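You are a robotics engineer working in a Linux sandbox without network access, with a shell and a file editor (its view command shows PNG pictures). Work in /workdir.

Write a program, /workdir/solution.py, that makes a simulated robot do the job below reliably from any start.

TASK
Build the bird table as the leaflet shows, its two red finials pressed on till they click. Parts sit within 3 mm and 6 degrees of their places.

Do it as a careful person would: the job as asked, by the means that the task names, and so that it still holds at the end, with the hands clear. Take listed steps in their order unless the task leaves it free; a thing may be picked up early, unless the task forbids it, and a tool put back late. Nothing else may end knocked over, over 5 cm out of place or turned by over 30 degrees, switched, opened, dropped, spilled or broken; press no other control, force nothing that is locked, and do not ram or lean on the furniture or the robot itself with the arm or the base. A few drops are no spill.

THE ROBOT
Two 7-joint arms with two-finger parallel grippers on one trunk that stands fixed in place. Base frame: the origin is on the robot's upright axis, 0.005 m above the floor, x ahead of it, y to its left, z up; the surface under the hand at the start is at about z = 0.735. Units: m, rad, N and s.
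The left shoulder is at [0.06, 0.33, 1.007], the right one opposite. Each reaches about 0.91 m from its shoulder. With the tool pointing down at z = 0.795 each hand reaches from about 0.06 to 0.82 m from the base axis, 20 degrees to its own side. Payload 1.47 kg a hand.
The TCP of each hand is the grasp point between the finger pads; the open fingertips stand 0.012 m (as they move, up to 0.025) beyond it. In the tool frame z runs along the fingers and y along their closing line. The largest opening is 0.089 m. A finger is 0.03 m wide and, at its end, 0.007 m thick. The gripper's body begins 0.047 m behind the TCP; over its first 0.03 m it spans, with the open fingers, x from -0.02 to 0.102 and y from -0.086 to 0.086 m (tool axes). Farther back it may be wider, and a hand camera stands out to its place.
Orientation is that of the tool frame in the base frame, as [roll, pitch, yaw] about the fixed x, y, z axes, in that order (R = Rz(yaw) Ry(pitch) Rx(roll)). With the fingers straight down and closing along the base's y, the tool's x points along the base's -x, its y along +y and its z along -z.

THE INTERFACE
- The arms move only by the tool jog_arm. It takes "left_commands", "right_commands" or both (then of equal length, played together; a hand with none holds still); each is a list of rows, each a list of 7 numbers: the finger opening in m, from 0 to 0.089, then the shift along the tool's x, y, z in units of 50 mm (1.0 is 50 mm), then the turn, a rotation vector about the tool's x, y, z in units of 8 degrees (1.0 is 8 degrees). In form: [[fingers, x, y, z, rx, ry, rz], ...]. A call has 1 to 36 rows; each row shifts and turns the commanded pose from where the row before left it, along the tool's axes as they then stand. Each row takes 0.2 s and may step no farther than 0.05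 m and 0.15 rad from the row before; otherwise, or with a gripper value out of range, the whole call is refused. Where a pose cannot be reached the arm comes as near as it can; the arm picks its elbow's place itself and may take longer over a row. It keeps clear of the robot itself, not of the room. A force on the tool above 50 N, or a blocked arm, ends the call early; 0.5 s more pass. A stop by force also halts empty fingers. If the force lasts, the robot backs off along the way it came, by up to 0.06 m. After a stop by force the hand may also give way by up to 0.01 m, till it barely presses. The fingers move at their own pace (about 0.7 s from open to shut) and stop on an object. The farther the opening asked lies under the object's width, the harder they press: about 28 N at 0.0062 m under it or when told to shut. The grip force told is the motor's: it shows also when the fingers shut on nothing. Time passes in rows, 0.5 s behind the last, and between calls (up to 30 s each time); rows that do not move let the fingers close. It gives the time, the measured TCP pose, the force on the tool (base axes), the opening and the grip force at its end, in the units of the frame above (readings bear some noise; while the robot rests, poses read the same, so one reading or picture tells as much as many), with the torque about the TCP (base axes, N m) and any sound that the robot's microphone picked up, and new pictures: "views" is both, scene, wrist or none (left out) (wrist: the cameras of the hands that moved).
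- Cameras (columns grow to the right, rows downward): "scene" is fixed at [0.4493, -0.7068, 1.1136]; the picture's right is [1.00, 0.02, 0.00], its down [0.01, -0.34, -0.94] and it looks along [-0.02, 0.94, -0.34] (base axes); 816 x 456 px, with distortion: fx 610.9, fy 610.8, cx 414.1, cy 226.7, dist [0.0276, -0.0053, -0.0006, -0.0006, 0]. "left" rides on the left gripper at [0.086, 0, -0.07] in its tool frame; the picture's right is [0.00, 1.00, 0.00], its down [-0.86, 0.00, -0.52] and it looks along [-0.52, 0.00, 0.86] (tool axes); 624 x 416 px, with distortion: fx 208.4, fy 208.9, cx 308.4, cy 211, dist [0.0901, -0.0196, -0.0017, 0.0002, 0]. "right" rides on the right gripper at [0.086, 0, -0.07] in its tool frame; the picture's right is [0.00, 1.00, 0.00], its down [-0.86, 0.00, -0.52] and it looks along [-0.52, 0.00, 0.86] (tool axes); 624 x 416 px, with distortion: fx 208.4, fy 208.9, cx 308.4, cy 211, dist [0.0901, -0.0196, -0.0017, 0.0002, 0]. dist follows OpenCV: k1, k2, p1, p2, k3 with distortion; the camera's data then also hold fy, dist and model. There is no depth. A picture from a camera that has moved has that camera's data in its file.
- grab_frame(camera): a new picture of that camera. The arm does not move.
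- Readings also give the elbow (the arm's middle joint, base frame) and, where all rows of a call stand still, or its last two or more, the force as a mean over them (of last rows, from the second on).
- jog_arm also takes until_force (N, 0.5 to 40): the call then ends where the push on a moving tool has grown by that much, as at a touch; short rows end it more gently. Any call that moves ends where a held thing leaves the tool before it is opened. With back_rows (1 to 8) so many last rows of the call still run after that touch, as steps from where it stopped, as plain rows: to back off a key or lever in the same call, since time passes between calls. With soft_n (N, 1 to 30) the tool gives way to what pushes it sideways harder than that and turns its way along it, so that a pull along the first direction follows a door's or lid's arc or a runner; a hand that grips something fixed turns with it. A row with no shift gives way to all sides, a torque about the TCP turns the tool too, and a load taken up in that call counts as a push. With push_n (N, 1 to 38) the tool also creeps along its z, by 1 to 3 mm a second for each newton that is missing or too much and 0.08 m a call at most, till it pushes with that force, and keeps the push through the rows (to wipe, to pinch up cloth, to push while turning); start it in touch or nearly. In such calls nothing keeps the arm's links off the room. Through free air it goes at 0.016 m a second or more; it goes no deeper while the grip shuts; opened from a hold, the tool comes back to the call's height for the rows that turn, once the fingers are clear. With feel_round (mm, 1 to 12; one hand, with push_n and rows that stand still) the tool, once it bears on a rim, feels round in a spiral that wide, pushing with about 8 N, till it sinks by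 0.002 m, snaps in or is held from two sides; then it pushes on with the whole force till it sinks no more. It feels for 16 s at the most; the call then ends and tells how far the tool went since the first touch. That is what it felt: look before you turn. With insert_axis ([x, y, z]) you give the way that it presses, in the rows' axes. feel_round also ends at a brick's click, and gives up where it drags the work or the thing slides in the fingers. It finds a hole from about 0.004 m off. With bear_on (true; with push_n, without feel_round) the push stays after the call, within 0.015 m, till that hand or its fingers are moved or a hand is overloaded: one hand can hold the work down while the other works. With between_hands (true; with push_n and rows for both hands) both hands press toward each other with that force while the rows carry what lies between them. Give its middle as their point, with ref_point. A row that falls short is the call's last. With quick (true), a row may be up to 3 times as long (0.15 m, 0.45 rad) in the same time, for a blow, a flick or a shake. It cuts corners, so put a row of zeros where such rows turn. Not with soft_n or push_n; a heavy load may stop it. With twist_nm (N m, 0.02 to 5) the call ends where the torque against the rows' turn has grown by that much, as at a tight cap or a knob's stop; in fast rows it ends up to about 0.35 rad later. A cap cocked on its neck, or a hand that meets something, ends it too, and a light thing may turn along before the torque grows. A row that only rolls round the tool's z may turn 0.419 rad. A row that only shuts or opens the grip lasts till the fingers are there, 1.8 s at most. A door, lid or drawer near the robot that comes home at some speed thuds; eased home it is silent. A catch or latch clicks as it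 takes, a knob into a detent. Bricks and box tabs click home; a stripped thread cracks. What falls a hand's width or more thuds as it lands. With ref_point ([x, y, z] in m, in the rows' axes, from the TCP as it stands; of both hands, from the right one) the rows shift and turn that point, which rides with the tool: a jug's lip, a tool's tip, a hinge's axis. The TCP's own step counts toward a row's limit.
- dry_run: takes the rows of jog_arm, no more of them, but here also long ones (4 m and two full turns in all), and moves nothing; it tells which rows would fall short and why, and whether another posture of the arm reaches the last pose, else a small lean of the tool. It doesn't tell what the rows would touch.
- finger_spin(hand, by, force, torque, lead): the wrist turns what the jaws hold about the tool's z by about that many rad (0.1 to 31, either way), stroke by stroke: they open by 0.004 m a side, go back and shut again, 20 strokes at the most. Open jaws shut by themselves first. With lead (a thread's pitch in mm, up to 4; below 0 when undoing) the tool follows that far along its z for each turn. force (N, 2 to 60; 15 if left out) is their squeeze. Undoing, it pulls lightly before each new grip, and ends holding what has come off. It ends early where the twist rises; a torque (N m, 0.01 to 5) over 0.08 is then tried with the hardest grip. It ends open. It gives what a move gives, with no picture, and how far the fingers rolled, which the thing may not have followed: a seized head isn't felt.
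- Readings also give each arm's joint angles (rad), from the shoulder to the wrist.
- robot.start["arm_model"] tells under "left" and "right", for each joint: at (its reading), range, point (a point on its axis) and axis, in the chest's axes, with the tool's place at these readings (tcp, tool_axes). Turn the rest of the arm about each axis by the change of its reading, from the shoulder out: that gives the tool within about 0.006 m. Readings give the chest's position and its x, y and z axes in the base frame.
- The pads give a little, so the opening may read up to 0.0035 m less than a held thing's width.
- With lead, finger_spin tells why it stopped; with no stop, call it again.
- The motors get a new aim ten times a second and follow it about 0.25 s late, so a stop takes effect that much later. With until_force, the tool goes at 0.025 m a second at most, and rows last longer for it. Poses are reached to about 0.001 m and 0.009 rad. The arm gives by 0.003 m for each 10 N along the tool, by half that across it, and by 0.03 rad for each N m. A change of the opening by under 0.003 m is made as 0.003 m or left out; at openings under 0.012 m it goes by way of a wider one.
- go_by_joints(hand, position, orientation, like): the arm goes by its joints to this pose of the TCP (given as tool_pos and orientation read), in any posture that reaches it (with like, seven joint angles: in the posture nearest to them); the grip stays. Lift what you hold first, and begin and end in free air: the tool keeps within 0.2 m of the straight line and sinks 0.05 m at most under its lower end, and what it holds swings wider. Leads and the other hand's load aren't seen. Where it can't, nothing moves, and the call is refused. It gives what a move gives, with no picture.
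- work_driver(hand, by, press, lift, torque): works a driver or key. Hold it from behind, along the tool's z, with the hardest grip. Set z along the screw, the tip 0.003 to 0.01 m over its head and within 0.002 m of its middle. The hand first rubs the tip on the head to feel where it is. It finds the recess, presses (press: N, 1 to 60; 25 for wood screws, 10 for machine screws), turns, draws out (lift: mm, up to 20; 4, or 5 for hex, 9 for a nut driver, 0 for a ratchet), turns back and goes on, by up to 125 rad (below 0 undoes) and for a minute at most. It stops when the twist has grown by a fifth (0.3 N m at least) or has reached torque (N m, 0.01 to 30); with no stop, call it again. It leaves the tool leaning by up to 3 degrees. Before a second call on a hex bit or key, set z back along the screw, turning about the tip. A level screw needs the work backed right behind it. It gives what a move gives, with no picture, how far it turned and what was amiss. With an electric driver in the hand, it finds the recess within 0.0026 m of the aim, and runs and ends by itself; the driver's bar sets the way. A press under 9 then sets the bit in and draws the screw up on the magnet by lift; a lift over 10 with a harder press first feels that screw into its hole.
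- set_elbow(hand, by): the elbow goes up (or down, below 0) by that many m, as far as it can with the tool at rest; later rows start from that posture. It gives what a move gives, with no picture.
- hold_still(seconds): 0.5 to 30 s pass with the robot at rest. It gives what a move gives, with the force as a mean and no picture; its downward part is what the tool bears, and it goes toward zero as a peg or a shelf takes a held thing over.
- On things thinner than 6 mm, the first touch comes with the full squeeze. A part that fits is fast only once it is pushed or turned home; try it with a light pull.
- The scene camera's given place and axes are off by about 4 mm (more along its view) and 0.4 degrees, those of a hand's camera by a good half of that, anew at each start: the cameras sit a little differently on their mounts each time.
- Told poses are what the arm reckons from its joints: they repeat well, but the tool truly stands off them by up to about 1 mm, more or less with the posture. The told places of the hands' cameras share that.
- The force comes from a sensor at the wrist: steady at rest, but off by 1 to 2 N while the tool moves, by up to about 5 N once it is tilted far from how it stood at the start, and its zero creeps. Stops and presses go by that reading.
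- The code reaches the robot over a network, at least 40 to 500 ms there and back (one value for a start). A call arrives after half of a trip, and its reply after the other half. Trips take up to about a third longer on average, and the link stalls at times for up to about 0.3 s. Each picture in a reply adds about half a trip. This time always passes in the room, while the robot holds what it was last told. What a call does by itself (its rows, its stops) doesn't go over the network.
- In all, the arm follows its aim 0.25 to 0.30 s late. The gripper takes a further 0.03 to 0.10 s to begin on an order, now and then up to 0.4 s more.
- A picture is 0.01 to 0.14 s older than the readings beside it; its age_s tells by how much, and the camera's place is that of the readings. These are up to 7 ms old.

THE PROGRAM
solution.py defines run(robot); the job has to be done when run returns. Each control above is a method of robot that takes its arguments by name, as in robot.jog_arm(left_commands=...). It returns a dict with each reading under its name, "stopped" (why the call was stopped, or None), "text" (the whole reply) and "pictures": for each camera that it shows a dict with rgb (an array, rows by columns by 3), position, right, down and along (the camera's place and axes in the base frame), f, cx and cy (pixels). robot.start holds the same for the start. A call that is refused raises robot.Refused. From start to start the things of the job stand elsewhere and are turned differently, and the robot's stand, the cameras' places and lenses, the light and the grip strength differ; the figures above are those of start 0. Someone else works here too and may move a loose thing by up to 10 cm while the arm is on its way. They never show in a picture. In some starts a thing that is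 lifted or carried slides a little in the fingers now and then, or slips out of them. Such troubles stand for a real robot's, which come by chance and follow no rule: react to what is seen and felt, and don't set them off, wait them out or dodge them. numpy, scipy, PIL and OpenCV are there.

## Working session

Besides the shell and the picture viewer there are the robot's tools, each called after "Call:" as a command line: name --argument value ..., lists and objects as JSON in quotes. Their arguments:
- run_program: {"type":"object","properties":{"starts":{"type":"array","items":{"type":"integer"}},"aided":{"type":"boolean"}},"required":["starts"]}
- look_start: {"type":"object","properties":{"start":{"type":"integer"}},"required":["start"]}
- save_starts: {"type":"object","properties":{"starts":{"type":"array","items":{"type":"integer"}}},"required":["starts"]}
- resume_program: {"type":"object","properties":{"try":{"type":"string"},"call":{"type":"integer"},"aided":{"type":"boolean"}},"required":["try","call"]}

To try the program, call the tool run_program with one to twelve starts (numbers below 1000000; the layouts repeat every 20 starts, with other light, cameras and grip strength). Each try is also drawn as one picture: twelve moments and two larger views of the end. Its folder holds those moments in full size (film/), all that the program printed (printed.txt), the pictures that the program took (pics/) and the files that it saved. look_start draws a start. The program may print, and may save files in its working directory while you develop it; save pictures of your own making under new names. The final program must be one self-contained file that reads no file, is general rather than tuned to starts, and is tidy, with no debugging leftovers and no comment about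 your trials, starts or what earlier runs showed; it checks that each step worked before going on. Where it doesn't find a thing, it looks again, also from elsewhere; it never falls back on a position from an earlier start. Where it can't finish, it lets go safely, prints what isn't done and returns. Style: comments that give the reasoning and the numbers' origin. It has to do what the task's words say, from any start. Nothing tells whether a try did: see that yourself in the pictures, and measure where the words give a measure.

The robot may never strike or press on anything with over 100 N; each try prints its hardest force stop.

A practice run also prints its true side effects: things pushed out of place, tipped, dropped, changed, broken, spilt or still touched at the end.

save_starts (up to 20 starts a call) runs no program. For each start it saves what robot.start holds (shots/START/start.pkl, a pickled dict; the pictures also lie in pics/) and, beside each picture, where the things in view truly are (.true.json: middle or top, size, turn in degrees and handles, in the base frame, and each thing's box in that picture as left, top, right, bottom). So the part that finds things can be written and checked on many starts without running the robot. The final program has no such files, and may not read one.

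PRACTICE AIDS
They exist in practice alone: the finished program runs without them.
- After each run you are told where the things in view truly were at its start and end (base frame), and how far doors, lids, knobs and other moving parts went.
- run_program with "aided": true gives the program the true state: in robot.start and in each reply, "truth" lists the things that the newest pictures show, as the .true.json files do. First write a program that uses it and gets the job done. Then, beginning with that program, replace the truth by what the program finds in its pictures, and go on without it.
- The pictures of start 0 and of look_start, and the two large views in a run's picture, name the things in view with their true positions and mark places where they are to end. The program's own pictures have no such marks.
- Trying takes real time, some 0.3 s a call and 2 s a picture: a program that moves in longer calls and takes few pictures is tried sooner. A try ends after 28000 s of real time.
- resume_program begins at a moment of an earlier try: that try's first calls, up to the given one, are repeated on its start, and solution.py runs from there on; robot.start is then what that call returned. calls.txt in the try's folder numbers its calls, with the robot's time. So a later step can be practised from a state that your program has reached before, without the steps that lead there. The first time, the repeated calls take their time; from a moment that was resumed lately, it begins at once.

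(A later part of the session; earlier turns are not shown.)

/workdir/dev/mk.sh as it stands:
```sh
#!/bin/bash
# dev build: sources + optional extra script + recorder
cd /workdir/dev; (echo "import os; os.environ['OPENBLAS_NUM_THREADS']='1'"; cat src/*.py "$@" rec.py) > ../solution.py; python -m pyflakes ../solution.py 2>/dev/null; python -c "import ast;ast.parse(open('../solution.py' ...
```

```bash
cd /workdir/dev && cat src/80_build.py
```

```text
# ----------------------------------------------------------------------------
# Handling the parts
# ----------------------------------------------------------------------------

GENTLE = 3.0       # N; just above the force sensor's error in motion
SEATED = 1.5 * MM  # the height at which a seated part is felt scatters by about 1 mm
GOLDEN_ANGLE = 137.5 * DEG


def reach_round(bench, arm, part, tool):
    """Bring the open fingers round a part.

    Where their tips come close to what it lies on, they feel for that, which corrects the part's
    height: the pictures may be 3 mm off in it, and a low part is squeezed out of a shallow grip.
    """
    others = [body for body in bench.bodies if body is not part]
    room = next((way for way in np.arange(1, 17) * MM / 4 if bench.clearance(
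        arm.load_at(shift(-Z * way) @ tool)[0], MM, others) < 0), None)
    arm.line(tool @ shift(-Z * (HOVER - 0.01)))
    if (arm.feel(tool, 4 * MM, GENTLE)
            or room and arm.feel(shift(-Z * (room + 4 * MM)) @ tool, 1 * MM, GENTLE)):
        error = arm.T[2, 3] - tool[2, 3] + (room or np.inf)
        log("  touched", step_between(arm.T, tool) / spread(1, 1), "room", room and room / MM, "error", round(error / MM, 1))  # dev
        if error > 4 * MM:
            raise Setback(f"the fingers met something by the {part.shape.name}")
        part.T = shift(Z * error) @ part.T
        tool = shift(Z * error) @ tool
    if room:
        arm.line(tool)


def take(bench, carry):
    """Grip a part and lift it, from the table or out of the other hand."""
    arm, part, giver = carry.arm, carry.part, bench.rig.other(carry.arm)
    part.T, views = carry.start, []
    if giver.held:
        bench.travel(giver, giver.carry.goal @ inverse(giver.held.T))
        look_at_load(bench, giver, [])
        part.T = giver.T @ giver.held.T @ inverse(giver.carry.goal) @ carry.start

    def sight():
        views.append(bench.rig.view(arm.side))
        if giver.held:
            fit(views, [Freedom([part], spread(1.5, 0.7))], [], 6)
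            log("  in the air", support(views, [part], []), step_between(carry.start, part.T) / spread(1, 1))  # dev
        else:
            bench.confirm(views, part)
        return part.T @ carry.grip

    arm.set_jaws(carry.opening)
    hover = part.T @ carry.grip @ shift(-Z * HOVER)
    bench.travel(arm, hover)
    tool = sight()
    try:
        reach_round(bench, arm, part, tool)
        tool = sight()
        arm.set_jaws(carry.width - 8 * MM)
        log("  gripped", round((arm.opening - carry.width) / MM, 1), step_between(arm.T, tool) / spread(1, 1), arm.force)  # dev
        if not arm.grips(carry.width):
            raise Setback(f"the fingers missed the {part.shape.name}")
    except Setback:
        arm.set_jaws(carry.opening)
        arm.line(hover)
        raise
    # Closing has centred the part between the pads and squared it up with them.
    left_over = step_between(arm.T, tool) * (1, 0, 1, 0, 1, 0)
    arm.held = Body(part.shape, nudged(pose(), left_over) @ inverse(carry.grip), arm)
    arm.carry = carry
    if giver.held:
        let_go(giver)
    else:
        bench.loose.remove(part)
        arm.line(shift(way_out(part.T) * 0.03) @ arm.aim, 10 * MM)
    check_load(bench, arm, [])


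def look_at_load(bench, arm, views, proof=0.2):
    """Add a picture to views, and find from them all how the part sits in the fingers.

    Little of it shows, so a slide is believed only if it fits better by proof,
    and by more if it is neither up, down nor a turn between the pads.
    """
    views.append(bench.rig.view(arm.side))
    plain = [view.without(bench.bodies, [arm.held]) for view in views]
    down = unit(-arm.T[2, :3] * (1, 0, 1))
    pads = shift(Z * (fingertip(arm.carry.width) - 8 * MM)) @ turn_onto(Z, down)
    note(held=(arm.held.shape.name, arm.held.T, arm.carry.width, len(views), len(bench.built)))  # dev

    def fitted(step, doubt, reach):
        body = Body(arm.held.shape, nudged(pads, step) @ inverse(pads) @ arm.held.T, arm)
        fit(plain, [Freedom([body], doubt, pads)], [], reach)
        sideways = step_between(pads, body.T @ inverse(arm.held.T) @ pads)[0]
        return support(plain, [body], [])[0] - 0.02 * abs(sideways) / MM, body.T

    steady = fitted(np.zeros(6), spread((0.2, 0.3, 0.02), 0.3), 3)
    slides = [(-3, 0), (3, 0), (0, -5), (0, 5)]
    if steady[0] < CONVINCING:
        slides += [(drop, 0) for drop in range(6, 34, 3)]
        slides += [(drop, side * angle) for drop in (0, 4) for side in (-1, 1) for angle in (9, 16, 24)]
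    slid = max((fitted(spread(Z * drop, Y * angle), spread((1, 0.3, 3), (0.3, 5, 0.3)), 6)
                for drop, angle in slides), key=lambda option: option[0])
    rel = lambda T: step_between(pads, T @ inverse(arm.held.T) @ pads) / spread(1, 1)  # dev
    log("  in hand", round(steady[0], 2), rel(steady[1]), "loose", round(slid[0], 2), rel(slid[1]), "SLID" * bool(slid[0] > steady[0] + proof))  # dev
    arm.held.T = slid[1] if slid[0] > steady[0] + proof else steady[1]


def check_load(bench, arm, views, proof=0.2):
    """Look at the held part; if it has slid far, it has to be put down and taken anew."""
    look_at_load(bench, arm, views, proof)
    if np.any(np.abs(step_between(arm.carry.grip, inverse(arm.held.T))) > spread(8, 12)):
        raise Mishap(f"the {arm.held.shape.name} has slid in the fingers")


def let_go(arm):
    arm.held = None
    arm.set_jaws(arm.carry.opening)
    arm.line(arm.aim @ shift(-Z * HOVER), 12 * MM)


def put_down(bench, arm, T):
    bench.travel(arm, shift(Z * 0.025) @ T @ inverse(arm.held.T))
    look_at_load(bench, arm, [])
    tool = T @ inverse(arm.held.T)
    if not arm.feel(shift(Z * 7 * MM) @ tool, 4 * MM, GENTLE):
        arm.feel(shift(-Z * 0.015) @ tool, 1 * MM, GENTLE)
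    log("  put down", (arm.T - tool)[:3, 3] / MM)  # dev
    bench.loose.append(Body(arm.held.shape, T))
    let_go(arm)


def free_hand(bench, arm):
    """Put down what the hand still holds, on the nearest free spot that suits its grip."""
    if arm.held and not arm.grips(arm.carry.width):
        arm.held = None
    if not arm.held:
        return
    shape, grip = arm.held.shape, inverse(arm.held.T)
    rest = min(shape.rests, key=lambda rest: lean_cost(rest @ np.array(shape.twins) @ grip).min())
    for T in itertools.islice(free_spots(bench, arm.held, rest, [arm.T[:3, 3]]), 60):
        poses = T @ np.array(shape.twins)
        costs = lean_cost(poses @ grip) + arm.kinematics.strain(shift(Z * 0.03) @ poses @ grip)
        T = poses[costs.argmin()]
        if costs.min() < np.inf and all(bench.clearance(body, MM) >= MM
                                        for body in approach(T @ grip, arm.carry.opening)):
            break
    else:
        T = arm.carry.start
    put_down(bench, arm, T)


class Insertion:
    """Setting the held part into its place.

    The fits are as close as the arm's own scatter, about 0.4 mm, so a part may land on a rim.
    It is then wiggled, and failing that lifted a little and tapped down at spots round about.
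    """

    ROUNDS, TAPS = 4, 10

    def __init__(self, bench, arm, place):
        self.bench, self.arm, self.place = bench, arm, place
        self.goal = bench.goal(place)
        self.twin = inverse(self.goal) @ arm.carry.goal

    def tool_at(self, height, aside=pose()):
        return self.goal @ shift(Z * height) @ aside @ self.twin @ inverse(self.arm.held.T)

    @property
    def height(self):
        """How far the part stands over its seat."""
        return (inverse(self.goal) @ self.arm.T @ self.arm.held.T @ inverse(self.twin))[2, 3]

    def shifted(self, vector):
        """The tool's aim, shifted along the axes of the place."""
        return shift(self.goal[:3, :3] @ vector) @ self.arm.aim

    def line_up(self, proof):
        """Look at the part and its place together, on the way down to just over it."""
        bench, arm, hover, views = self.bench, self.arm, self.place.depth + 0.025, []
        bench.travel(arm, self.tool_at(hover))
        check_load(bench, arm, views)
        if not bench.follow_floor(views):
            bench.find_floor()
            self.goal, views = bench.goal(self.place), []
            bench.travel(arm, self.tool_at(hover))
        self.goal = bench.goal(self.place)
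        if arm.feel(self.tool_at(self.place.depth + 7 * MM), 5 * MM, GENTLE):
            arm.line(self.tool_at(hover))
            raise Mishap(f"the {self.place.shape.name} met something over its place")
        check_load(bench, arm, views, proof)
        bench.follow_floor(views[-1:])
        self.goal = bench.locate(self.place, views)

    def lower(self):
        """Go down till the part bears on something, and tell whether that is its seat."""
        for force in (GENTLE, 2 * GENTLE):
            if not self.arm.feel(self.shifted(-Z * (self.height + 0.01)), 1 * MM, force):
                raise Setback(f"the {self.place.shape.name} finds nothing to sit on")
            log("  down", force, (inverse(self.goal) @ self.arm.T @ self.arm.held.T @ inverse(self.twin))[:3, 3] / MM, self.arm.force)  # dev
            if self.height < SEATED + CATCH * (self.place.shape is FINIAL):
                return True
        return False

    def wiggle(self):
        """Rub round in a spiral and back, aiming 2.5 mm too low, which presses with 4 N."""
        rows = np.arange(MOST_ROWS)
        radii = np.interp(rows, (0, 28, rows[-1]), (0, 1.4 * MM, 0))
        sunk = np.interp(rows, (-1, 3), (0, 2.5 * MM))
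        path = np.c_[radii * np.cos(0.8 * rows), radii * np.sin(0.8 * rows), -sunk]
        log("  wiggle")  # dev
        self.arm.follow([self.shifted(vector) for vector in path])

    def spot(self, tap, pitch):
        """Taps lie on a sunflower spiral, narrow along the closing line where the camera is sure."""
        across = unit((inverse(self.goal) @ self.arm.T)[:3, 1] * (1, 1, 0))
        angle = tap * GOLDEN_ANGLE
        way = np.cos(angle) * np.cross(across, Z) + 0.6 * np.sin(angle) * across
        return shift(pitch * np.sqrt(tap) * way) @ turn(Z * 0.25 * DEG * np.sin(1.7 * tap))

    def tap_round(self, pitch):
        # Nothing but the seat stops a part this low, though it may have slid in the fingers.
        engaged = min(self.place.depth / 2, 4.5 * MM)
        for tap in range(self.TAPS):
            over = self.height + 2.5 * MM if tap else self.place.depth + 4 * MM
            self.arm.follow([self.shifted(Z * (over - self.height)),
                             self.tool_at(over, self.spot(tap, pitch))])
            seated = self.lower()
            if not seated and (tap % 4 == 1 or self.height < engaged):
                self.wiggle()
                seated = self.lower() or self.height < engaged
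            if seated:
                log("  TAPS", self.place.shape.name, tap + 1, round(self.height / MM, 1))  # dev
                return True
        return False

    def run(self):
        for round_ in range(self.ROUNDS):
            self.line_up(0.08 if round_ else 0.16)
            seated = False
            try:
                seated = self.tap_round((0.5 + 0.2 * round_) * MM * (-1) ** round_)
            finally:
                if not seated:
                    rise = self.place.depth + 0.025 - self.height
                    self.arm.line(self.shifted(Z * rise), 4 * MM)
            if seated:
                return
        raise Setback(f"the {self.place.shape.name} does not go in")


def press_home(bench, T):
    """Press on the ball of the finial at T with shut fingertips, ever harder, till it clicks."""
    rig, (centre, radius) = bench.rig, FINIAL.knobs[0]
    tools = np.array([pointing_down(moved(T, centre), yaw * DEG, pitch * DEG)
                      @ shift(-Z * (radius + fingertip(0)))
                      for pitch in range(-30, 31, 10) for yaw in range(0, 360, 20)])
    free = [bench.clearance(Body(gripper_shape(0), shift(Z * 0.02) @ tool), 0.012) >= 0.012
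            for tool in tools]
    costs = np.array([np.where(free, 6 * lean_cost(tools), np.inf) + 0.2 * len(arm.failures)
                      + arm.kinematics.strain(shift(Z * 0.015) @ tools) for arm in rig.arms])
    hand, best = np.unravel_index(costs.argmin(), costs.shape)
    arm, tool = rig.arms[hand], tools[best]
    if costs[hand, best] == np.inf:
        raise Setback("no hand can press on the finial")
    arm.set_jaws(0)
    bench.travel(arm, shift(Z * 0.025) @ tool)
    arm.line(shift(Z * 7 * MM) @ tool)
    for force in (GENTLE, 10, 16, 22, 28, 34, 40):  # push fits take up to 35 N
        bears = arm.feel(shift(-Z * 0.028) @ tool, 1.5 * MM, force)
        log("  press", force, round((arm.T[2, 3] - tool[2, 3]) / MM, 1), arm.force, rig.clicked)  # dev
        if rig.clicked or not bears:
            break
    arm.line(shift(Z * 0.035) @ tool)
    if not rig.clicked:
        raise Setback("the finial does not click")


# ----------------------------------------------------------------------------
# The job
# ----------------------------------------------------------------------------

class Builder:
    TURNS = 20  # for one place; a carry takes one, and a setback a second for looking again

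    def __init__(self, robot):
        self.rig = Rig(robot)
        self.bench = Bench(self.rig)
        self.order = PLACES
        self.carries = []  # those under way

    def vacant(self):
        built = self.bench.built
        return [place for place in self.order if not (built and self.bench.occupant(place, built))]

    def survey(self):
        """Find everything, from other sides if need be. A part or two can be hunted for later."""
        bench = self.bench
        for skew in (0, 20, -20, 40):
            try:
                bench.survey(skew * DEG)
            except Setback as setback:
                print(f"Looking again: {setback}.")
                log("SETBACK", setback)  # dev
                continue
            if len(bench.loose) >= len(PLACES) - 2 - abs(skew) / 10:
                # Within a step the far places come first, so the hand need not reach over parts.
                self.order = [place for step in STEPS
                              for place in sorted(step, key=lambda place: -bench.goal(place)[0, 3])]
                return
        raise Setback("the kit was not found")

    def advance(self, place):
        """Do the next thing towards filling a place."""
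        bench, self.carries = self.bench, []
        part = bench.occupant(place, bench.loose)
        if not part:
            route = plan(bench, place)
            log("PLAN", place.shape.name, route.final, round(route.cost, 1), *[(c.arm.side, [int(np.degrees(np.arccos(np.clip(-(T @ c.grip)[2, 2], -1, 1)))) for T in (c.start, c.goal)], (c.grip[:3, 3] / MM).round().tolist()) for c in route.carries])  # dev
            self.carries, last = route.carries, route.carries[-1]
            for carry in route.carries:
                take(bench, carry)
            if not route.final:
                put_down(bench, last.arm, last.goal)
                return
            self.rig.clicked = False
            Insertion(bench, last.arm, place).run()
            let_go(last.arm)
            if place.shape is FINIAL and self.rig.clicked:
                bench.loose.append(Body(FINIAL, bench.goal(place)))
            else:
                bench.inspect(last.arm, place)
            return
        if place.shape is FINIAL and not self.rig.clicked:
            press_home(bench, bench.goal(place))
        self.rig.clicked = False
        bench.loose.remove(part)
        bench.built.append(Body(place.shape, bench.goal(place)))
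        for arm in self.rig.arms:
            arm.failures.clear()
        dump(bench, f"bench{len(bench.built) - 1}")  # dev

    def regroup(self, place, blame, skew):
        """After a setback: free the hands, and see how things stand where it happened."""
        bench = self.bench
        parts = [body for body in bench.loose if body.shape is place.shape]
        spot = (bench.built[:1] + parts)[-1].centre
        for carry in self.carries[::-1]:
            failed = carry.goal if carry.arm.held else carry.start
            carry.arm.failures.append((failed @ carry.grip, blame))
            spot = moved(carry.arm.T, Z * HOVER)
        self.carries = []
        for arm in self.rig.arms:
            free_hand(bench, arm)
        bench.review(spot, skew, 1)
        bench.hunt(place.shape, spot, skew + 40 * DEG)
        dump(bench, f"regroup{_REC.n}")  # dev

    def build(self):
        if not self.bench.built:  # dev
            self.survey()
        dump(self.bench, "bench")  # dev
        turns, trouble = collections.Counter(), None
        while self.vacant():
            place = self.vacant()[0]
            turns[id(place)] += 1
            if turns[id(place)] > self.TURNS:
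                dump(self.bench, "stuck")  # dev
                raise Setback(f"the {place.shape.name} could not be brought into its place")
            try:
                if trouble:
                    self.regroup(place, trouble.blame, 25 * DEG * np.sin(turns[id(place)] - 2))
                else:
                    self.advance(place)
                trouble = None
            except Setback as setback:
                print(f"Looking again: {setback}.")
                log("SETBACK", setback)  # dev
                trouble = setback

    def stand_back(self):
        """Put down whatever is still held, and take the hands away."""
        for arm in sorted(self.rig.arms, key=lambda arm: not arm.held):
            try:
                free_hand(self.bench, arm)
                self.bench.park(arm)
            except Setback as setback:
                print(f"The {arm.side} hand stays where it is: {setback}.")


def run(robot):
    builder = Builder(robot)
    try:
        builder.build()
        print("The bird table is built, and both finials have clicked.")
    except Setback as setback:
        left = collections.Counter(place.shape.name for place in builder.vacant())
        print(f"Stopped, as {setback}. Not done:",
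              ", ".join(f"{count} x {name}" for name, count in left.items()))
    finally:
        builder.stand_back()
```

```bash
cd /workdir/dev && cat src/60_bench.py
```

```text
# ----------------------------------------------------------------------------
# The bench: what is on it, and moving about over it
# ----------------------------------------------------------------------------

TABLE_TOP = ((0.2, -0.7), (1.1, 0.95))  # all that the hands reach, and the leaflet behind it
CONVINCING = 0.45                       # support: real things get 0.5 to 0.9, chance under 0.4
SURE = 0.55                             # with less, a find stands only till a better one turns up
REFUTED = 0.28                          # what is left to a thing that is not quite there
GONE = 0.14                             # less than even a post seen end-on in the shade gets
UNLIKELY = 0.08                         # how much better an odd pose must fit to be believed


class Bench:
    """Where everything is believed to be. built starts with the floor, which carries the rest."""

    def __init__(self, rig):
        self.rig = rig
        self.fixtures, self.loose, self.built = [], [], []
        self.table = 0.735  # as stated, until it has been measured

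    @property
    def bodies(self):
        return self.fixtures + self.loose + self.built

    @property
    def scenery(self):
        return self.bodies + [arm.held for arm in self.rig.arms if arm.held]

    @property
    def well_lit(self):
        """The built parts, save those in the roof's shade."""
        return [body for body in self.built if body.shape in (PANEL, CAP, FINIAL)] or self.built

    def goal(self, place):
        return self.built[0].T @ place.T

    def occupant(self, place, bodies):
        """The part that sits in a place, a little closer than the 3 mm allowed, or None."""
        goal = Body(place.shape, self.goal(place))
        leeway = CATCH if place.shape is FINIAL else 0
        return next((body for body in bodies if body.shape is place.shape
                     and norm(body.centre - goal.centre) < 2.3 * MM + leeway
                     and body.shape.apart(body.T, goal.T) < 4.5 * MM + leeway), None)

    def mates(self, place):
        """The built parts that take the part of this place."""
        goal = Body(place.shape, self.goal(place))
        return [body for body in self.built
                if body.shape is place.mate and body.gap_to(goal, 2 * MM) < 2 * MM]

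    def lacking(self, shape, belief=0):
        """How many parts of this shape are unaccounted for, or not believed in so much."""
        return (sum(place.shape is shape for place in PLACES)
                - sum(body.shape is shape and body.belief >= belief for body in self.scenery))

    def clearance(self, body, enough, bodies=None):
        gaps = [body.gap_to(other, enough) for other in (self.bodies if bodies is None else bodies)]
        return min([enough, body.corners[:, 2].min() - self.table] + gaps)

    # -- moving ---------------------------------------------------------------

    def is_clear(self, arm, poses, margin):
        other = self.rig.other(arm)
        obstacles = self.bodies + other.load_at(other.T)
        return all(self.clearance(body, margin, obstacles) >= margin
                   for T in poses for body in arm.load_at(T))

    def drawn_in(self, arm, T, margin, near=None):
        """T, brought towards the shoulder till it is in reach and clear; None if it never is."""
        inward = unit((arm.kinematics.shoulder - T[:3, 3]) * (1, 1, 0))
        poses = np.array([shift(inward * way) @ T for way in np.arange(0, 0.25, 0.015)])
        joints, good = arm.kinematics.postures(poses, near)
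        return next(((T, q) for T, q in zip(poses[good], joints[good])
                     if self.is_clear(arm, [T], margin)), None)

    def make_way_for(self, arm):
        other = self.rig.other(arm)
        if not other.held:
            self.park(other)

    def park(self, arm):
        if not np.allclose(arm.aim, arm.waiting_pose):
            self.cross(arm, arm.waiting_pose)

    def travel(self, arm, target):
        self.make_way_for(arm)
        self.cross(arm, target)

    def cross(self, arm, target):
        """Go up, across and down to target, no higher than the things on the way demand."""
        rises = (0, 0.025, 0.05, 0.08, 0.12, 0.16, 0.21, 0.27, 0.34)
        # Room wanted on the way up, across and down; a hand that is in touch has to do without.
        margins = np.array([(6, 28, 6), (3, 17, 2), (-5, 17, 2)]) * MM
        for (leaving, passing, arriving), rise in itertools.product(margins, rises):
            height = min(arm.aim[2, 3], target[2, 3]) + rise
            ends = [self.drawn_in(arm, shift(Z * max(height - T[2, 3], 0)) @ T, passing + MM, near)
                    for T, near in ((arm.aim, arm.joints), (target, None))]
            if not all(ends):
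                continue
            (up, first), (over, last) = ends
            arc = arm.kinematics.chain(np.linspace(first, last, 30))[0]
            chord = arc.copy()  # the robot only promises to keep near this line
            chord[:, :3, 3] = np.linspace(up[:3, 3], over[:3, 3], len(arc))
            if (self.is_clear(arm, stations(arm.aim, up, 8)[1:], leaving)
                    and self.is_clear(arm, stations(target, over, 8)[1:], arriving)
                    and self.is_clear(arm, arc, passing) and self.is_clear(arm, chord, 5 * MM)):
                if not np.allclose(up, arm.aim):
                    arm.line(up)
                arm.swing(over, last)
                if not np.allclose(over, target):
                    arm.line(target)
                return
        raise Setback(f"the {arm.side} arm has no clear way")

    # -- looking --------------------------------------------------------------

    def look_from(self, arm, poses):
        """Yields a view from each of the tool poses, or from as near as the arm gets."""
        self.make_way_for(arm)
        for T in poses:
            stand = self.drawn_in(arm, T, 35 * MM)  # room for the fingers to open out of the view
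            if not stand:
                continue
            try:
                self.cross(arm, stand[0])
            except Setback:
                if arm.held:
                    raise
                continue
            if not arm.held:
                arm.set_jaws(WIDE_OPEN)
            yield self.rig.view(arm.side)

    def look_round(self, point, skew=0):
        """Four close views of a point. Their two slants also tell how the camera is mounted."""
        arm = min(self.rig.arms, key=lambda a: (not a.held, norm(a.kinematics.shoulder - point)))
        bearing = arm.kinematics.bearing(point) + skew
        views = list(self.look_from(arm, [
            pointing_down(point, bearing - yaw * DEG * arm.outward, pitch * DEG) @ shift(-0.21 * Z)
            for yaw, pitch in [(135, 35), (45, -15), (-45, -15), (-135, 35)]]))
        return views or [self.rig.view(arm.side)]

    def calibrate(self, views, reach):
        """Fit everything known together with the cameras' mounts."""
        fit(views, [resting(body) for body in self.bodies], self.bodies, reach, True)
        self.table = np.mean([body.T[2, 3] for body in self.built[:1] + self.fixtures[:2]])

    def find_large(self, views, shape, levels, patch=TABLE_TOP):
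        found = search(views, shape, patch, [pose()], levels, self.bodies, 6)
        agreement, body = next(found, (0, None))
        log("found", round(agreement, 2), body and desc(body))  # dev
        if agreement < REFUTED:  # the cameras are not calibrated yet, so little is asked
            raise Setback(f"the {shape.name} is nowhere to be seen")
        return body

    def ways_to_lie(self, shape, effort):
        """Turns and heights to search: as laid out (0), on any face (1), leaning or on top (2)."""
        levels = self.table + np.array([0, TRAY_HEIGHT, TRAY_HEIGHT + 6 * MM])  # rails, floor
        if effort == 0:
            return [(shape.rests[:2 if shape is FINIAL else 1], levels)]
        if effort == 1:
            return [(shape.rests, levels)]
        tops = np.unique(np.round([body.corners[:, 2].max() for body in self.loose + self.built], 2))
        leaning = [turn(axis * angle * DEG) @ rest for rest in shape.rests[:3]
                   for axis in (X, Y) for angle in (-36, -18, 18, 36)]
        return [(shape.rests[:3], tops), (leaning, levels[:2])]

    def find_parts(self, views, patch, effort):
        """Search for all that is lacking. Large parts first: small outlines fit within theirs."""
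        for shape in sorted(HOLDS, key=lambda shape: -shape.radius):
            for rests, levels in self.ways_to_lie(shape, effort):
                if not self.lacking(shape, SURE):
                    break
                plain = [view.without(self.scenery) for view in views]
                found = search(plain, shape, patch, rests, levels, self.bodies)
                for agreement, body in itertools.islice(found, self.lacking(shape, SURE)):
                    log("found", effort, round(agreement, 2), desc(body))  # dev
                    if agreement > CONVINCING - 0.05:  # some of its own edges are rubbed out too
                        body.belief = agreement if effort else 1.0
                        self.loose.append(body)
                    if self.lacking(shape) < 0:
                        rivals = [other for other in self.loose if other.shape is shape]
                        self.loose.remove(min(rivals, key=lambda other: other.belief))

    def fit_out(self, trays, shape, landmarks):
        """The tray that has these rails and racks, told by the parts along its -y edge."""
        centres = [body.centre for body in self.loose if body.shape in landmarks]
        if not centres:
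            raise Setback(f"the {shape.name} is nowhere to be seen")
        poses = [tray.T @ twin for tray in trays for twin in BARE_TRAY.twins]
        return Body(shape, min(poses, key=lambda T: np.median(norm(moved(T, -0.12 * Y) - centres))))

    def survey(self, skew):
        """Find the large things from high up, then the parts from close to the trays."""
        self.fixtures, self.loose, self.built = [], [], []
        wide = [self.rig.view(camera) for camera in self.rig.mounts]
        for arm, spots in zip(self.rig.arms, [(0.25, 0.55), (0.0, -0.25)]):
            yaw = skew - 90 * DEG * arm.outward
            wide += self.look_from(
                arm, [pointing_down((0.52, y, CLEAR_HEIGHT), yaw, 10 * DEG) for y in spots])
        self.built.append(self.find_large(wide, FLOOR, self.table + np.arange(-8, 17, 8) * MM))
        self.calibrate(wide, 4)
        behind = ((self.built[0].centre[0] + 0.15, TABLE_TOP[0][1]), TABLE_TOP[1])
        for shape, patch in ((BARE_TRAY, TABLE_TOP), (BARE_TRAY, TABLE_TOP), (LEAFLET, behind)):
            self.fixtures.append(self.find_large(wide, shape, [self.table], patch))
        trays = sorted(self.fixtures[:2], key=lambda tray: tray.centre[1])
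        close = [view for tray in trays for view in self.look_round(tray.centre, skew)]
        self.calibrate(wide + close, 8)
        for effort in (0, 0, 1):  # the parts found sharpen the calibration, and that the search
            self.find_parts(wide[:1] + close, patch_round([t.centre for t in trays], 0.28), effort)
            self.calibrate(wide + close, 3)
        self.fixtures[:2] = [self.fit_out(trays, *kind) for kind in TRAYS.items()]
        log("table", self.table, {k: m / spread(1, 1) for k, m in self.rig.mounts.items()})  # dev
        log("supports", np.array([support(close, [body], self.bodies)[0] for body in self.loose]))  # dev

    # -- keeping up to date ---------------------------------------------------

    def follow_floor(self, views):
        """Refine the place of all that is built, and tell whether it is still about there."""
        freedom = Freedom(self.built, spread((3, 3, 0.1), (0.03, 0.03, 2)))
        fit(views, [freedom], self.scenery, 6)
        agreement, shown = support(views, self.well_lit, self.scenery)
        log("  floor", freedom.step / spread(1, 1), round(agreement, 2), round(shown, 1))  # dev
        return agreement > CONVINCING - 0.05 or shown < 0.3

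    def find_floor(self):
        """Look for the floor round its last place, and move all that is built along with it."""
        floor, others = self.built[0], self.fixtures + self.loose
        views = self.look_round(floor.centre + Z * 0.03)
        found = next(search(views, FLOOR, patch_round(floor.centre, 0.15), [pose()], [self.table],
                            others, 6), (0, floor))[1]
        log("FLOOR SEARCH", desc(found))  # dev
        # Its middle may be hidden, and its outline alone is the same either way round.
        options = [[Body(body.shape, T @ inverse(floor.T) @ body.T) for body in self.built]
                   for T in (floor.T, found.T, found.T @ HALF_TURN)]
        self.built = max(options, key=lambda built: support(views, built, built + others)[0])
        self.follow_floor(views)

    def knocked_off(self, views):
        """The built parts that are plainly not in their places."""
        seen = {body: support(views, [body], self.scenery) for body in self.well_lit}
        return [body for body, (agreement, shown) in seen.items()
                if agreement < GONE and shown > 1.5 and body.shape is not FLOOR]

    def review(self, spot, skew, effort):
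        """Look round a spot, forget what is not there, and search for what is lacking."""
        point = np.r_[spot[:2], self.table + 0.02]
        views = self.look_round(point, skew)
        if not self.follow_floor(views):
            self.find_floor()
        for body in self.knocked_off(views):
            log("GONE", desc(body))  # dev
            self.built.remove(body)
        for body in list(self.loose):
            trial, others = Body(body.shape, body.T), [b for b in self.scenery if b is not body]
            fit(views, [resting(trial)], others, 4)
            agreement, shown = support(views, [trial], others)
            if shown > 1.2 and agreement < 0.5: log("  review", round(agreement, 2), round(shown, 1), desc(body))  # dev
            if shown > 1.2 and agreement < CONVINCING - 0.05:
                self.loose.remove(body)
            elif shown > 1.2:
                body.T, body.belief = trial.T, max(body.belief, agreement)
        for place in PLACES:  # a part may have dropped into its place, or onto it
            if self.lacking(place.shape) and self.mates(place):
                agreement, shown, body = self.seating(views, place)
                if agreement > CONVINCING and shown > 0.4 and not any(map(body.overlaps, self.bodies)):
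                    self.loose.append(body)
        self.find_parts(views, patch_round(point, 0.22), effort)

    def hunt(self, shape, near, skew):
        """Find the parts of a shape that are lacking: round a point, then all over the table."""
        spots = [np.array([x, y]) for x in (0.38, 0.66) for y in np.arange(-0.4, 0.7, 0.26)]
        spots = sorted(spots + [near[:2]], key=lambda spot: norm(spot - near[:2]))
        for some, effort in itertools.product((spots[:4], spots[4:]), (1, 2)):
            for spot in some:
                if self.lacking(shape, SURE if effort == 1 else 0):
                    self.review(spot, skew * effort, effort)

    def confirm(self, views, part):
        """Refine a part's place before the fingers close on it, and check that it is there."""
        # Two views on the way down give its height, on which the arms differ by a millimetre or so.
        tilt = 0.05 if part.shape.is_round else 0.3
        height = 0.1 if len(views) == 1 else 0.7
        others = [body for body in self.bodies if body is not part]
        before = part.centre  # dev
        fit(views, [Freedom([part], spread((2, 2, height), (tilt, tilt, 3)))], others, 5)
        agreement = support(views, [part], others)[0]
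        # A long part that was slid along itself still fits fairly, so look for a better fit.
        rest, level = turn_onto(part.T[2, :3], Z), part.corners[:, 2].min()
        better, rival = next(search(views[-1:], part.shape, patch_round(part.centre, 0.11), [rest],
                                    [level], others), (0, part))
        log("  confirm", round(agreement, 2), (part.centre - before) / MM, "rival", round(better, 2), round(part.shape.apart(part.T, rival.T) / MM))  # dev
        slid = (better > max(support(views[-1:], [part], others)[0], CONVINCING) + 0.05
                and part.shape.apart(part.T, rival.T) > 7 * MM and part.gap_to(rival, MM) < MM)
        if slid or agreement < REFUTED:
            if part in self.loose:
                self.loose.remove(part)
            raise Mishap(f"the {part.shape.name} has been moved")

    def locate(self, place, views):
        """Where a part has to go, going by the very parts that take it."""
        goal, mates = Body(place.shape, self.goal(place)), self.mates(place)
        copies = [Body(mate.shape, mate.T) for mate in mates]
        freedom = Freedom(copies, spread((1, 1, 0.3), (0.1, 0.1, 0.5)), shift(goal.centre))
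        fit(views, [freedom], copies + [body for body in self.scenery if body not in mates], 3)
        log("  mates", len(mates), freedom.step / spread(1, 1))  # dev
        return copies[0].T @ inverse(mates[0].T) @ goal.T

    def seating(self, views, place):
        """The likeliest way in which a part sits at a place: its support, views of it, and it."""
        # It may be seated, stand on the rim or on a ledge, or have only one end in.
        shape, goal = place.shape, self.goal(place)
        starts = [(0, pose())]
        for rise in {place.depth, 6 * MM}:
            starts.append((UNLIKELY, shift(Z * rise)))
            for axis in [Y, -Y] + [X, -X] * (shape is DISH):
                tilt = turn_about(shape.centre, axis * rise / shape.radius / 1.8)
                starts.append((UNLIKELY, shift(Z * rise / 2) @ tilt))
        options = []
        for handicap, T in starts:
            body = Body(shape, goal @ T)
            fit(views, [Freedom([body], spread(1, 0.7))], self.bodies, 4)
            agreement, shown = support(views, [body], self.bodies)
            options.append((agreement - handicap, shown, body))
        best = max(options, key=lambda option: option[0])  # dev
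        if best[1] > 0.3: log("  SITS", shape.name, np.array([o[0] for o in options]), round(best[1], 1), round(shape.apart(best[2].T, goal) / MM, 1), (moved(inverse(goal), best[2].centre) - shape.centre) / MM)  # dev
        return max(options, key=lambda option: option[0])

    def inspect(self, arm, place):
        """See how a part that was just let go sits: from where the hand is, and from the side."""
        centre = moved(self.goal(place), place.shape.centre)
        yaw = np.arctan2(arm.T[0, 1], -arm.T[1, 1])
        sides = np.array([pointing_down(centre, yaw + angle * DEG, -10 * DEG) @ shift(-0.13 * Z)
                          for angle in (90, -90, 50, -50, 130, -130)])
        sides = sides[np.argsort(arm.kinematics.strain(sides), kind="stable")]
        views = [self.rig.view(arm.side), *itertools.islice(self.look_from(arm, sides), 1)]
        self.follow_floor(views)
        log("  built", np.array([support(views, [b], self.bodies) for b in self.built]).T.round(1).tolist())  # dev
        agreement, _, body = self.seating(views, place)
        if agreement < REFUTED + 0.05:
            raise Setback(f"the {place.shape.name} did not stay in its place")
        self.loose.append(body)
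        for other in self.knocked_off(views):
            raise Mishap(f"the {other.shape.name} is no longer in its place")
```

```bash
cd /workdir/dev && cat src/70_plan.py; cat t9.py; cat rec.py
```

```text
# ----------------------------------------------------------------------------
# Choosing hands and grips
# ----------------------------------------------------------------------------

# Where a hold's point may lie on the 30 mm pad: so far off its middle, and from its tip.
# The spots near the corners let a slanted hand take a low part.
PAD_SPOTS = [(0, 12), (0, 8), (0, 5.5), (0, 3.5)] + [
    (side * aside, deep) for side in (-1, 1)
    for aside, deep in [(7, 8), (9.5, 5.5), (7, 3.5), (9.5, 4), (11.5, 3.5)]]
MOST_LEAN = 62 * DEG  # beyond it the wrist would be on the table
HOVER = 0.055         # the fingers wait so far back, which clears even a post's tenon
RELAY_COST, HANDOVER_COST = 2.0, 5.0  # on a scale where a hand that leans 30 degrees costs 1

# One carry: the tool is at start @ grip when it takes the part, at goal @ grip when it lets go.
Carry = collections.namedtuple("Carry", "cost arm part grip width opening start goal")
# One carry, or two that meet in the air; a final route ends in the bird table.
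Route = collections.namedtuple("Route", "cost carries final")


def cheapest(options):
    return min(filter(None, options), key=lambda option: option.cost, default=None)


def way_out(T):
    """The direction in which a part leaves its seat: its own z, unless it lies on its side."""
    return T[:3, 2] * np.sign(T[2, 2]) if abs(T[2, 2]) > 0.8 else Z


def lean_cost(tools):
    lean = np.arccos(np.clip(-tools[..., 2, 2], -1, 1))
    return np.where(lean < MOST_LEAN, (lean / (30 * DEG)) ** 2, np.inf)


def approach(tool, opening):
    """The open gripper at a tool pose and on its way there."""
    shape = gripper_shape(round(opening / MM))
    return [Body(shape, tool @ shift(-Z * back)) for back in (0, 0.02, 0.04)]


def berth_cost(bench, tool):
    """The housing's shape is only roughly known, so it gives the bird table a wide berth."""
    housings = [Body(HOUSING, shift(Z * rise) @ tool @ shift(-Z * back))
                for rise in (0, 0.04) for back in (0, HOVER)]
    room = min(housing.gap_to(body, 22 * MM) for housing in housings for body in bench.built)
    return (22 - room / MM) / 4 if room > 8 * MM else np.inf


@functools.lru_cache(maxsize=None)
def grips_of(shape):
    """Tool poses in the part's frame for each hold, slant and pad spot; their widths and costs."""
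    grips = []
    for (point, axis, width, cost), slant in itertools.product(HOLDS[shape], range(0, 360, 15)):
        frame = shift(np.multiply(point, MM)) @ turn_onto(Y, axis) @ turn(Y * slant * DEG)
        grips += [(frame @ shift((aside * MM, 0, deep * MM - fingertip(width * MM))),
                   width * MM, cost + 5 / deep + abs(aside) / 50) for aside, deep in PAD_SPOTS]
    return [np.array(column) for column in zip(*grips)]


class Stance:
    """What each grip would cost one arm, for a part at one pose or any that looks the same."""

    def __init__(self, bench, arm, part, T):
        if part.shape.is_round:  # its holds close along y, so that is made level
            T = T @ turn(Z * np.arctan2(T[2, 1], T[2, 0]))
        self.bench, self.arm, self.part = bench, arm, part
        self.obstacles = [body for body in bench.bodies if body is not part] + [Body(part.shape, T)]
        self.grips, self.widths, self.own_costs = grips_of(part.shape)
        self.poses = T @ np.array(part.shape.twins)
        self.openings = {}
        tools = self.poses @ self.grips[:, None]
        self.costs = lean_cost(tools)
        underside = self.obstacles[-1].corners[:, 2].min()
        for width in set(self.widths):  # no bit of the hand may be as low as that
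            these = (self.widths == width)[:, None] & (self.costs < np.inf)
            heights = tools[these, 2, :3] @ gripper_shape(round(width / MM)).corners.T
            room = heights.min(1) + tools[these, 2, 3] - underside
            self.costs[these] += np.where(room > 1.2 * MM, 0, np.inf)
        # The pad spots lie so close together that the first one tells the reach for all.
        asked = self.costs.reshape(-1, len(PAD_SPOTS), len(self.poses)).min(1) < np.inf
        strain = np.zeros(asked.shape)
        if asked.any():
            first = tools[::len(PAD_SPOTS)][asked]
            strain[asked] = arm.kinematics.strain(shift(Z * 0.015) @ first)
            for beyond in (first @ shift(-Z * HOVER), shift(way_out(T) * 0.045) @ first):
                strain[asked] += np.where(arm.kinematics.postures(beyond)[1], 0, np.inf)
        self.costs += np.repeat(strain, len(PAD_SPOTS), 0)
        for failed, blame in arm.failures:  # it falls on all within 3 cm and 25 degrees
            self.costs += blame * ((norm(tools[..., :3, 3] - failed[:3, 3]) < 0.03)
                                   & ((tools[..., :3, :3] * failed[:3, :3]).sum((-1, -2)) > 2.8))

    def confirm(self, grip):
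        """Add the cost of crowding to a grip's best pose. It is slow, so it is done on demand."""
        key = grip, self.costs[grip].argmin()
        if key in self.openings:
            return True
        tool, cost = self.poses[key[1]] @ self.grips[grip], np.inf
        for slack, extra in ((10 * MM, 0), (4 * MM, 1.5)):
            self.openings[key] = self.widths[grip] + slack
            rooms = (self.bench.clearance(body, 4 * MM, self.obstacles)
                     for body in approach(tool, self.openings[key]))
            room = next(rooms)
            if room > 1.2 * MM and min(rooms) > 1.2 * MM:
                cost = extra + (4 - room / MM) / 4 + berth_cost(self.bench, tool)
                break
        self.costs[key] += cost
        return False


def best_carry(start, goal, whim=0):
    """The cheapest grip that suits two stances, or None. whim is added to the grips' costs."""
    while True:
        costs = start.costs.min(1) + goal.costs.min(1) + start.own_costs
        grip = (costs + whim).argmin()
        if costs[grip] == np.inf:
            return None
        if start.confirm(grip) and goal.confirm(grip):
            first, last = start.costs[grip].argmin(), goal.costs[grip].argmin()
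            opening = min(start.openings[grip, first], goal.openings[grip, last])
            return Carry(costs[grip], start.arm, start.part, start.grips[grip], start.widths[grip],
                         opening, start.poses[first], goal.poses[last])


def meeting_pose(bench, give, take, twin):
    """(cost, pose) of a part in the air at which both hands have their grips, or None."""
    grips = give.grip, twin @ take.grip
    giving, taking = approach(grips[0], give.opening), approach(grips[1], take.opening)
    pairs = [(giving[0], body) for body in taking] + [(taking[0], body) for body in giving]
    if any(one.gap_to(other, 5 * MM) < 5 * MM for one, other in pairs):
        return None
    # The line between the wrists runs across the robot, so each arm keeps to its own side.
    across = unit((grips[1] - grips[0])[:3, 2]) * give.arm.outward
    facing = turn_onto(across, Y) @ shift(-give.part.shape.centre)
    poses = np.array([shift((0.48, y, bench.table + height)) @ turn(Z * yaw * DEG)
                      @ turn(Y * pitch * DEG) @ facing
                      for y in (-0.12, 0.12) for height in (0.15, 0.22, 0.3)
                      for yaw in (-30, 0, 30) for pitch in range(0, 360, 30)])
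    poses = poses[np.maximum(*((poses @ grip)[:, 2, 2] for grip in grips)) < 0.1]
    costs = 5 * (poses[:, 2, 3] - bench.table)  # the lower, the less harm in a fall
    for carry, grip in zip((give, take), grips):
        costs += carry.arm.kinematics.strain(poses @ grip) + 1 + (poses @ grip)[:, 2, 2]
    bodies = giving + taking + [Body(give.part.shape, pose())]
    return next(((costs[i], poses[i]) for i in np.argsort(costs) if costs[i] < np.inf and all(
        bench.clearance(Body(body.shape, poses[i] @ body.T), 0.03) >= 0.03 for body in bodies)), None)


def best_handover(start, goal):
    """Two carries that pass a part from hand to hand, which can turn it any way up; or None."""
    # There are millions of pairs of grips, so a sample is drawn that favours the cheap ones.
    dice, twins = np.random.default_rng(len(goal.arm.failures)), start.part.shape.twins
    samples, routes = [], []
    for _ in range(150):
        give, take = (best_carry(stance, stance, -dice.gumbel(size=len(stance.grips)))
                      for stance in (start, goal))
        if not (give and take):
            return None
        samples.append((give.cost / 2 + take.cost, give, take, twins[dice.integers(len(twins))]))
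    for cost, give, take, twin in sorted(samples, key=lambda sample: sample[0]):
        meeting = len(routes) < 4 and meeting_pose(start.bench, give, take, twin)
        if meeting:
            carries = [give._replace(goal=meeting[1]), take._replace(start=meeting[1] @ twin)]
            routes.append(Route(cost + meeting[0] / 3, carries, False))
    return cheapest(routes)


def free_spots(bench, part, rest, near):
    """Poses in which a part could be put down: near some points, but away from the bird table."""
    shape = part.shape
    others = [body for body in bench.bodies if body is not part]
    # The table's own edges are not known, but it does extend between the things on it.
    walls = ConvexHull(np.vstack([body.corners[:, :2] for body in bench.fixtures])).equations
    grid = np.mgrid[0.36:0.75:0.03, -0.3:0.6:0.03].reshape(2, -1).T
    costs = np.max([norm(grid - point[:2]) for point in near], 0)
    height = max(body.corners[:, 2].max() for body in bench.built) - bench.table
    costs += 2 * np.maximum(FLOOR.radius + 0.6 * height - norm(grid - bench.built[0].centre[:2]), 0)
    lying = rest @ shift(-shape.centre)
    lying[2, 3] -= moved(lying, shape.skin)[:, 2].min()
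    yaws = np.arange(0, max(shape.yaw_period(rest[2, :3]) - 0.1, 0.1), 30 * DEG)
    for spot, yaw in itertools.product(grid[np.argsort(costs)], yaws):
        body = Body(shape, shift(np.r_[spot, bench.table]) @ turn(Z * yaw) @ lying)
        feet = np.c_[body.corners[:, :2], np.full(len(shape.corners), bench.table + 5 * MM)]
        if any(tray.distance(feet).max() < -4 * MM for tray in bench.fixtures[:2]):
            body.T[2, 3] += TRAY_HEIGHT
        # Raised a little, it must be as far from all else as from what it would stand on.
        if (feet[:, :2] @ walls[:, :2].T + walls[:, 2]).max() < -0.02 and all(
                bench.clearance(Body(shape, shift(Z * rise) @ body.T), rise, others) > rise - 2 * MM
                for rise in (4 * MM, 20 * MM)):
            yield body.T


def stopovers(bench, part):
    """Yields both arms' stances at free spots: with the part upright, then lying as it does."""
    shape = part.shape
    rests = [rest for rest in shape.rests if shape not in CANNOT_STAND or abs(rest[2, 2]) < 0.9]
    ups = part.T[2, :3] @ np.array(shape.twins)[:, :3, :3]
    shoulders = [arm.kinematics.shoulder for arm in bench.rig.arms]
    for i in sorted({0, np.argmax([max(ups @ rest[2, :3]) for rest in rests])}):
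        for T in itertools.islice(free_spots(bench, part, rests[i], shoulders), 24):
            yield [Stance(bench, arm, part, T) for arm in bench.rig.arms]


def best_route(bench, parts, goal):
    """The first leg of the best way to bring one of the parts to a goal, or None.

    If no hand can both take a part and set it in with ease, the part is put down where, and
    turned how, a second carry becomes easy. Where one hand cannot do that, two do.
    """
    arms = bench.rig.arms
    starts = {part: [Stance(bench, arm, part, part.T) for arm in arms] for part in parts}
    goals = {part: [Stance(bench, arm, part, goal) for arm in arms] for part in parts}
    direct = cheapest(cheapest(map(best_carry, starts[part], goals[part])) for part in parts)
    routes = [direct and Route(direct.cost, [direct], True)]
    if direct and direct.cost < 2 * RELAY_COST:
        return routes[0]
    easiest = cheapest(best_carry(start, start) for part in parts for start in starts[part])
    if not easiest:
        return None
    starts, goals = starts[easiest.part], goals[easiest.part]
    onwards = [[], []]  # for each arm: (cost from there on, stance) of spots that it can serve
    for stops in stopovers(bench, easiest.part):
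        second = cheapest(map(best_carry, stops, goals))
        for start, stop, onward in zip(starts, stops, onwards) if second else []:
            first = best_carry(start, stop)
            if first:  # a put-down needs little accuracy, so an awkward one counts less
                routes.append(Route(first.cost / 3 + second.cost + RELAY_COST, [first], False))
            elif not onward and best_carry(stop, stop):
                onward.append((second.cost + RELAY_COST, stop))
        if len(routes) > 16:
            break
    for start, last, onward in zip(starts[::-1], goals, onwards):
        for further, end in [(0, last)] + onward:
            if not any(route and route.cost < further + HANDOVER_COST + 1 for route in routes):
                route = best_handover(start, end)
                routes.append(route and Route(route.cost + further + HANDOVER_COST, route.carries,
                                              end is last))
    return cheapest(routes)


def make_room(bench, parts):
    """A route that takes the first of the parts that can be moved to a free spot, or None."""
    for part in parts:
        starts = [Stance(bench, arm, part, part.T) for arm in bench.rig.arms]
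        for stops in stopovers(bench, part) if cheapest(map(best_carry, starts, starts)) else []:
            carry = cheapest(map(best_carry, starts, stops))
            if carry and part.shape.apart(carry.start, carry.goal) > 0.03:
                return Route(carry.cost, [carry], False)
    return None


def plan(bench, place):
    """The next route towards filling a place."""
    def near(bodies, margin):
        return [other for other in bench.loose if other not in bodies
                and any(body.gap_to(other, margin) < margin for body in bodies)]

    goal = bench.goal(place)
    room = [Body(place.shape, goal @ shift(Z * rise)) for rise in (0, place.depth)]
    in_the_way = near(room, 4 * MM)
    parts = [body for body in in_the_way or bench.loose if body.shape is place.shape]
    route = ((len(in_the_way) < 2 and best_route(bench, parts, goal))
             or make_room(bench, in_the_way + near(parts + room, 15 * MM) + parts))
    if not route:
        raise Setback(f"no way was found to bring the {place.shape.name} to its place")
    return route


# offline plan test: t9.py run[:dump]...
import os; os.environ['OPENBLAS_NUM_THREADS']='1'
from off import *
def show(r): return ' '.join(f"{c.arm.side[0]}{[int(np.degrees(np.arccos(np.clip(-(T@c.grip)[2,2],-1,1)))) for T in(c.start,c.goal)]}" for c in r.carries)+f" {r.cost:.1f}"+('' if r.final else ' RELAY')
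def planall(b,quiet=True,limit=99):
    for step in STEPS:
        for pl in sorted(step,key=lambda p:-b.goal(p)[0,3]):
            if b.occupant(pl,b.built): continue
            limit-=1
            if limit<0: return
            for i in range(4):
                t=time.time()
                try: r=plan(b,pl)
                except Setback as e: print('FAIL',e); break
                c=r.carries[-1]
                if not quiet or r.cost>2.5 or not r.final or i: print(c.part.shape.name,show(r),f'{time.time()-t:.0f}s',end=' | ',flush=True)
                c.part.T=c.goal
                if r.final: b.loose.remove(c.part); b.built.append(c.part); break
if __name__=='__main__':
  for d in sys.argv[1:]:
    b=loadbench(*d.split(':')); print('==',d,len(b.loose)); planall(b); print()
  print(rss())
# ---- dev recorder -----------------------------------------------------------
import pickle as _pk, time as _tm, traceback as _tb
np.set_printoptions(precision=2,suppress=True,linewidth=200)
_LOG=None; _REC=None
def log(*a):
    print(f'[{_REC.n if _REC else 0}]',*a,file=_LOG,flush=True)
def desc(b): return f"{b.shape.name} {b.centre/MM} {Rotation.from_matrix(b.T[:3,:3]).as_euler('xyz',degrees=True)}"
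def dump(bench,name):
    _pk.dump(dict(table=bench.table,mounts=bench.rig.mounts,n=_REC.n,aims=[(a.aim,a.jaws) for a in bench.rig.arms],**{k:[(b.shape.name,b.T) for b in getattr(bench,k)] for k in('fixtures','loose','built')}),open(f'{name}.pkl','wb'))
class _Rec:
    def __init__(s,robot):
        s.r=robot; s.start=robot.start; s.Refused=robot.Refused; s.f=open('rec.pkl','wb'); s.n=0; s.put('start',{},robot.start); s.t=0
    def put(s,name,k,o):
        if isinstance(o,dict):
            o=dict(o); o['pictures']={c:{a:b for a,b in p.items() if a!='rgb'} for c,p in o.get('pictures',{}).items()}
        _pk.dump((name,k,o),s.f); s.f.flush()
    def __getattr__(s,name):
        def f(**k):
            s.n+=1; t=_tm.time()
            try: o=getattr(s.r,name)(**k)
            except s.Refused as e: s.put(name,k,str(e)); log('REFUSED',name,e); raise
            s.t+=_tm.time()-t
            s.put(name,k,o)
            if o.get('heard'): log('HEARD',o['heard'])
            if o.get('stopped') and 'until_force' not in k: log('STOPPED',o['stopped'])
            return o
        return f
_run=run
def run(robot):
    global _LOG,_REC
    _LOG=open('log.txt','w'); _REC=_Rec(robot); t=_tm.time()
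    try: _run(_REC)
    except Exception as e: log(_tb.format_exc()); print('EXC',repr(e))
    finally: log('wall',round(_tm.time()-t),'in calls',round(_REC.t),'cpu',round(_tm.process_time()))
def resumed(robot,run_dir,name):
    "dev: a Builder in the state of a dump"
    d='/workdir/runs/'+run_dir; now=robot.start
    f=open(d+'/rec.pkl','rb'); robot.start=_pk.load(f)[2]
    robot.f.seek(0); robot.f.truncate(); robot.put('start',{},{**robot.start,'pictures':{c:p for c,p in now.get('pictures',{}).items()}})
    B=Builder(robot); D=_pk.load(open(f'{d}/{name}.pkl','rb')); b=B.bench
    S={s.name:s for s in list(globals().values())+list(TRAYS) if isinstance(s,Shape)}
    for k in D['mounts']: B.rig.mounts[k][:]=D['mounts'][k]
    for k in('fixtures','loose','built'): setattr(b,k,[Body(S[n],T) for n,T in D[k]])
    b.table=D['table']
    for a,(aim,jaws) in zip(B.rig.arms,D['aims']): a.read(now); a.aim,a.jaws=aim,jaws
    return B
def note(**k):
    with open('notes.pkl','ab') as f: _pk.dump((_REC.n,k),f)
```

```bash
cd /workdir/dev && ./mk.sh && (timeout 550 python t9.py 018_start84 018_start86 018_start75 > tmp/p1.txt 2>&1 & timeout 550 python t9.py 018_start78 018_start80 018_start85 > tmp/p2.txt 2>&1; wait); cat tmp/p1.txt tmp/p2.txt
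```

```text
bash: tmp/p2.txt: No such file or directory
bash: tmp/p1.txt: No such file or directory
cat: tmp/p1.txt: No such file or directory
cat: tmp/p2.txt: No such file or directory
```

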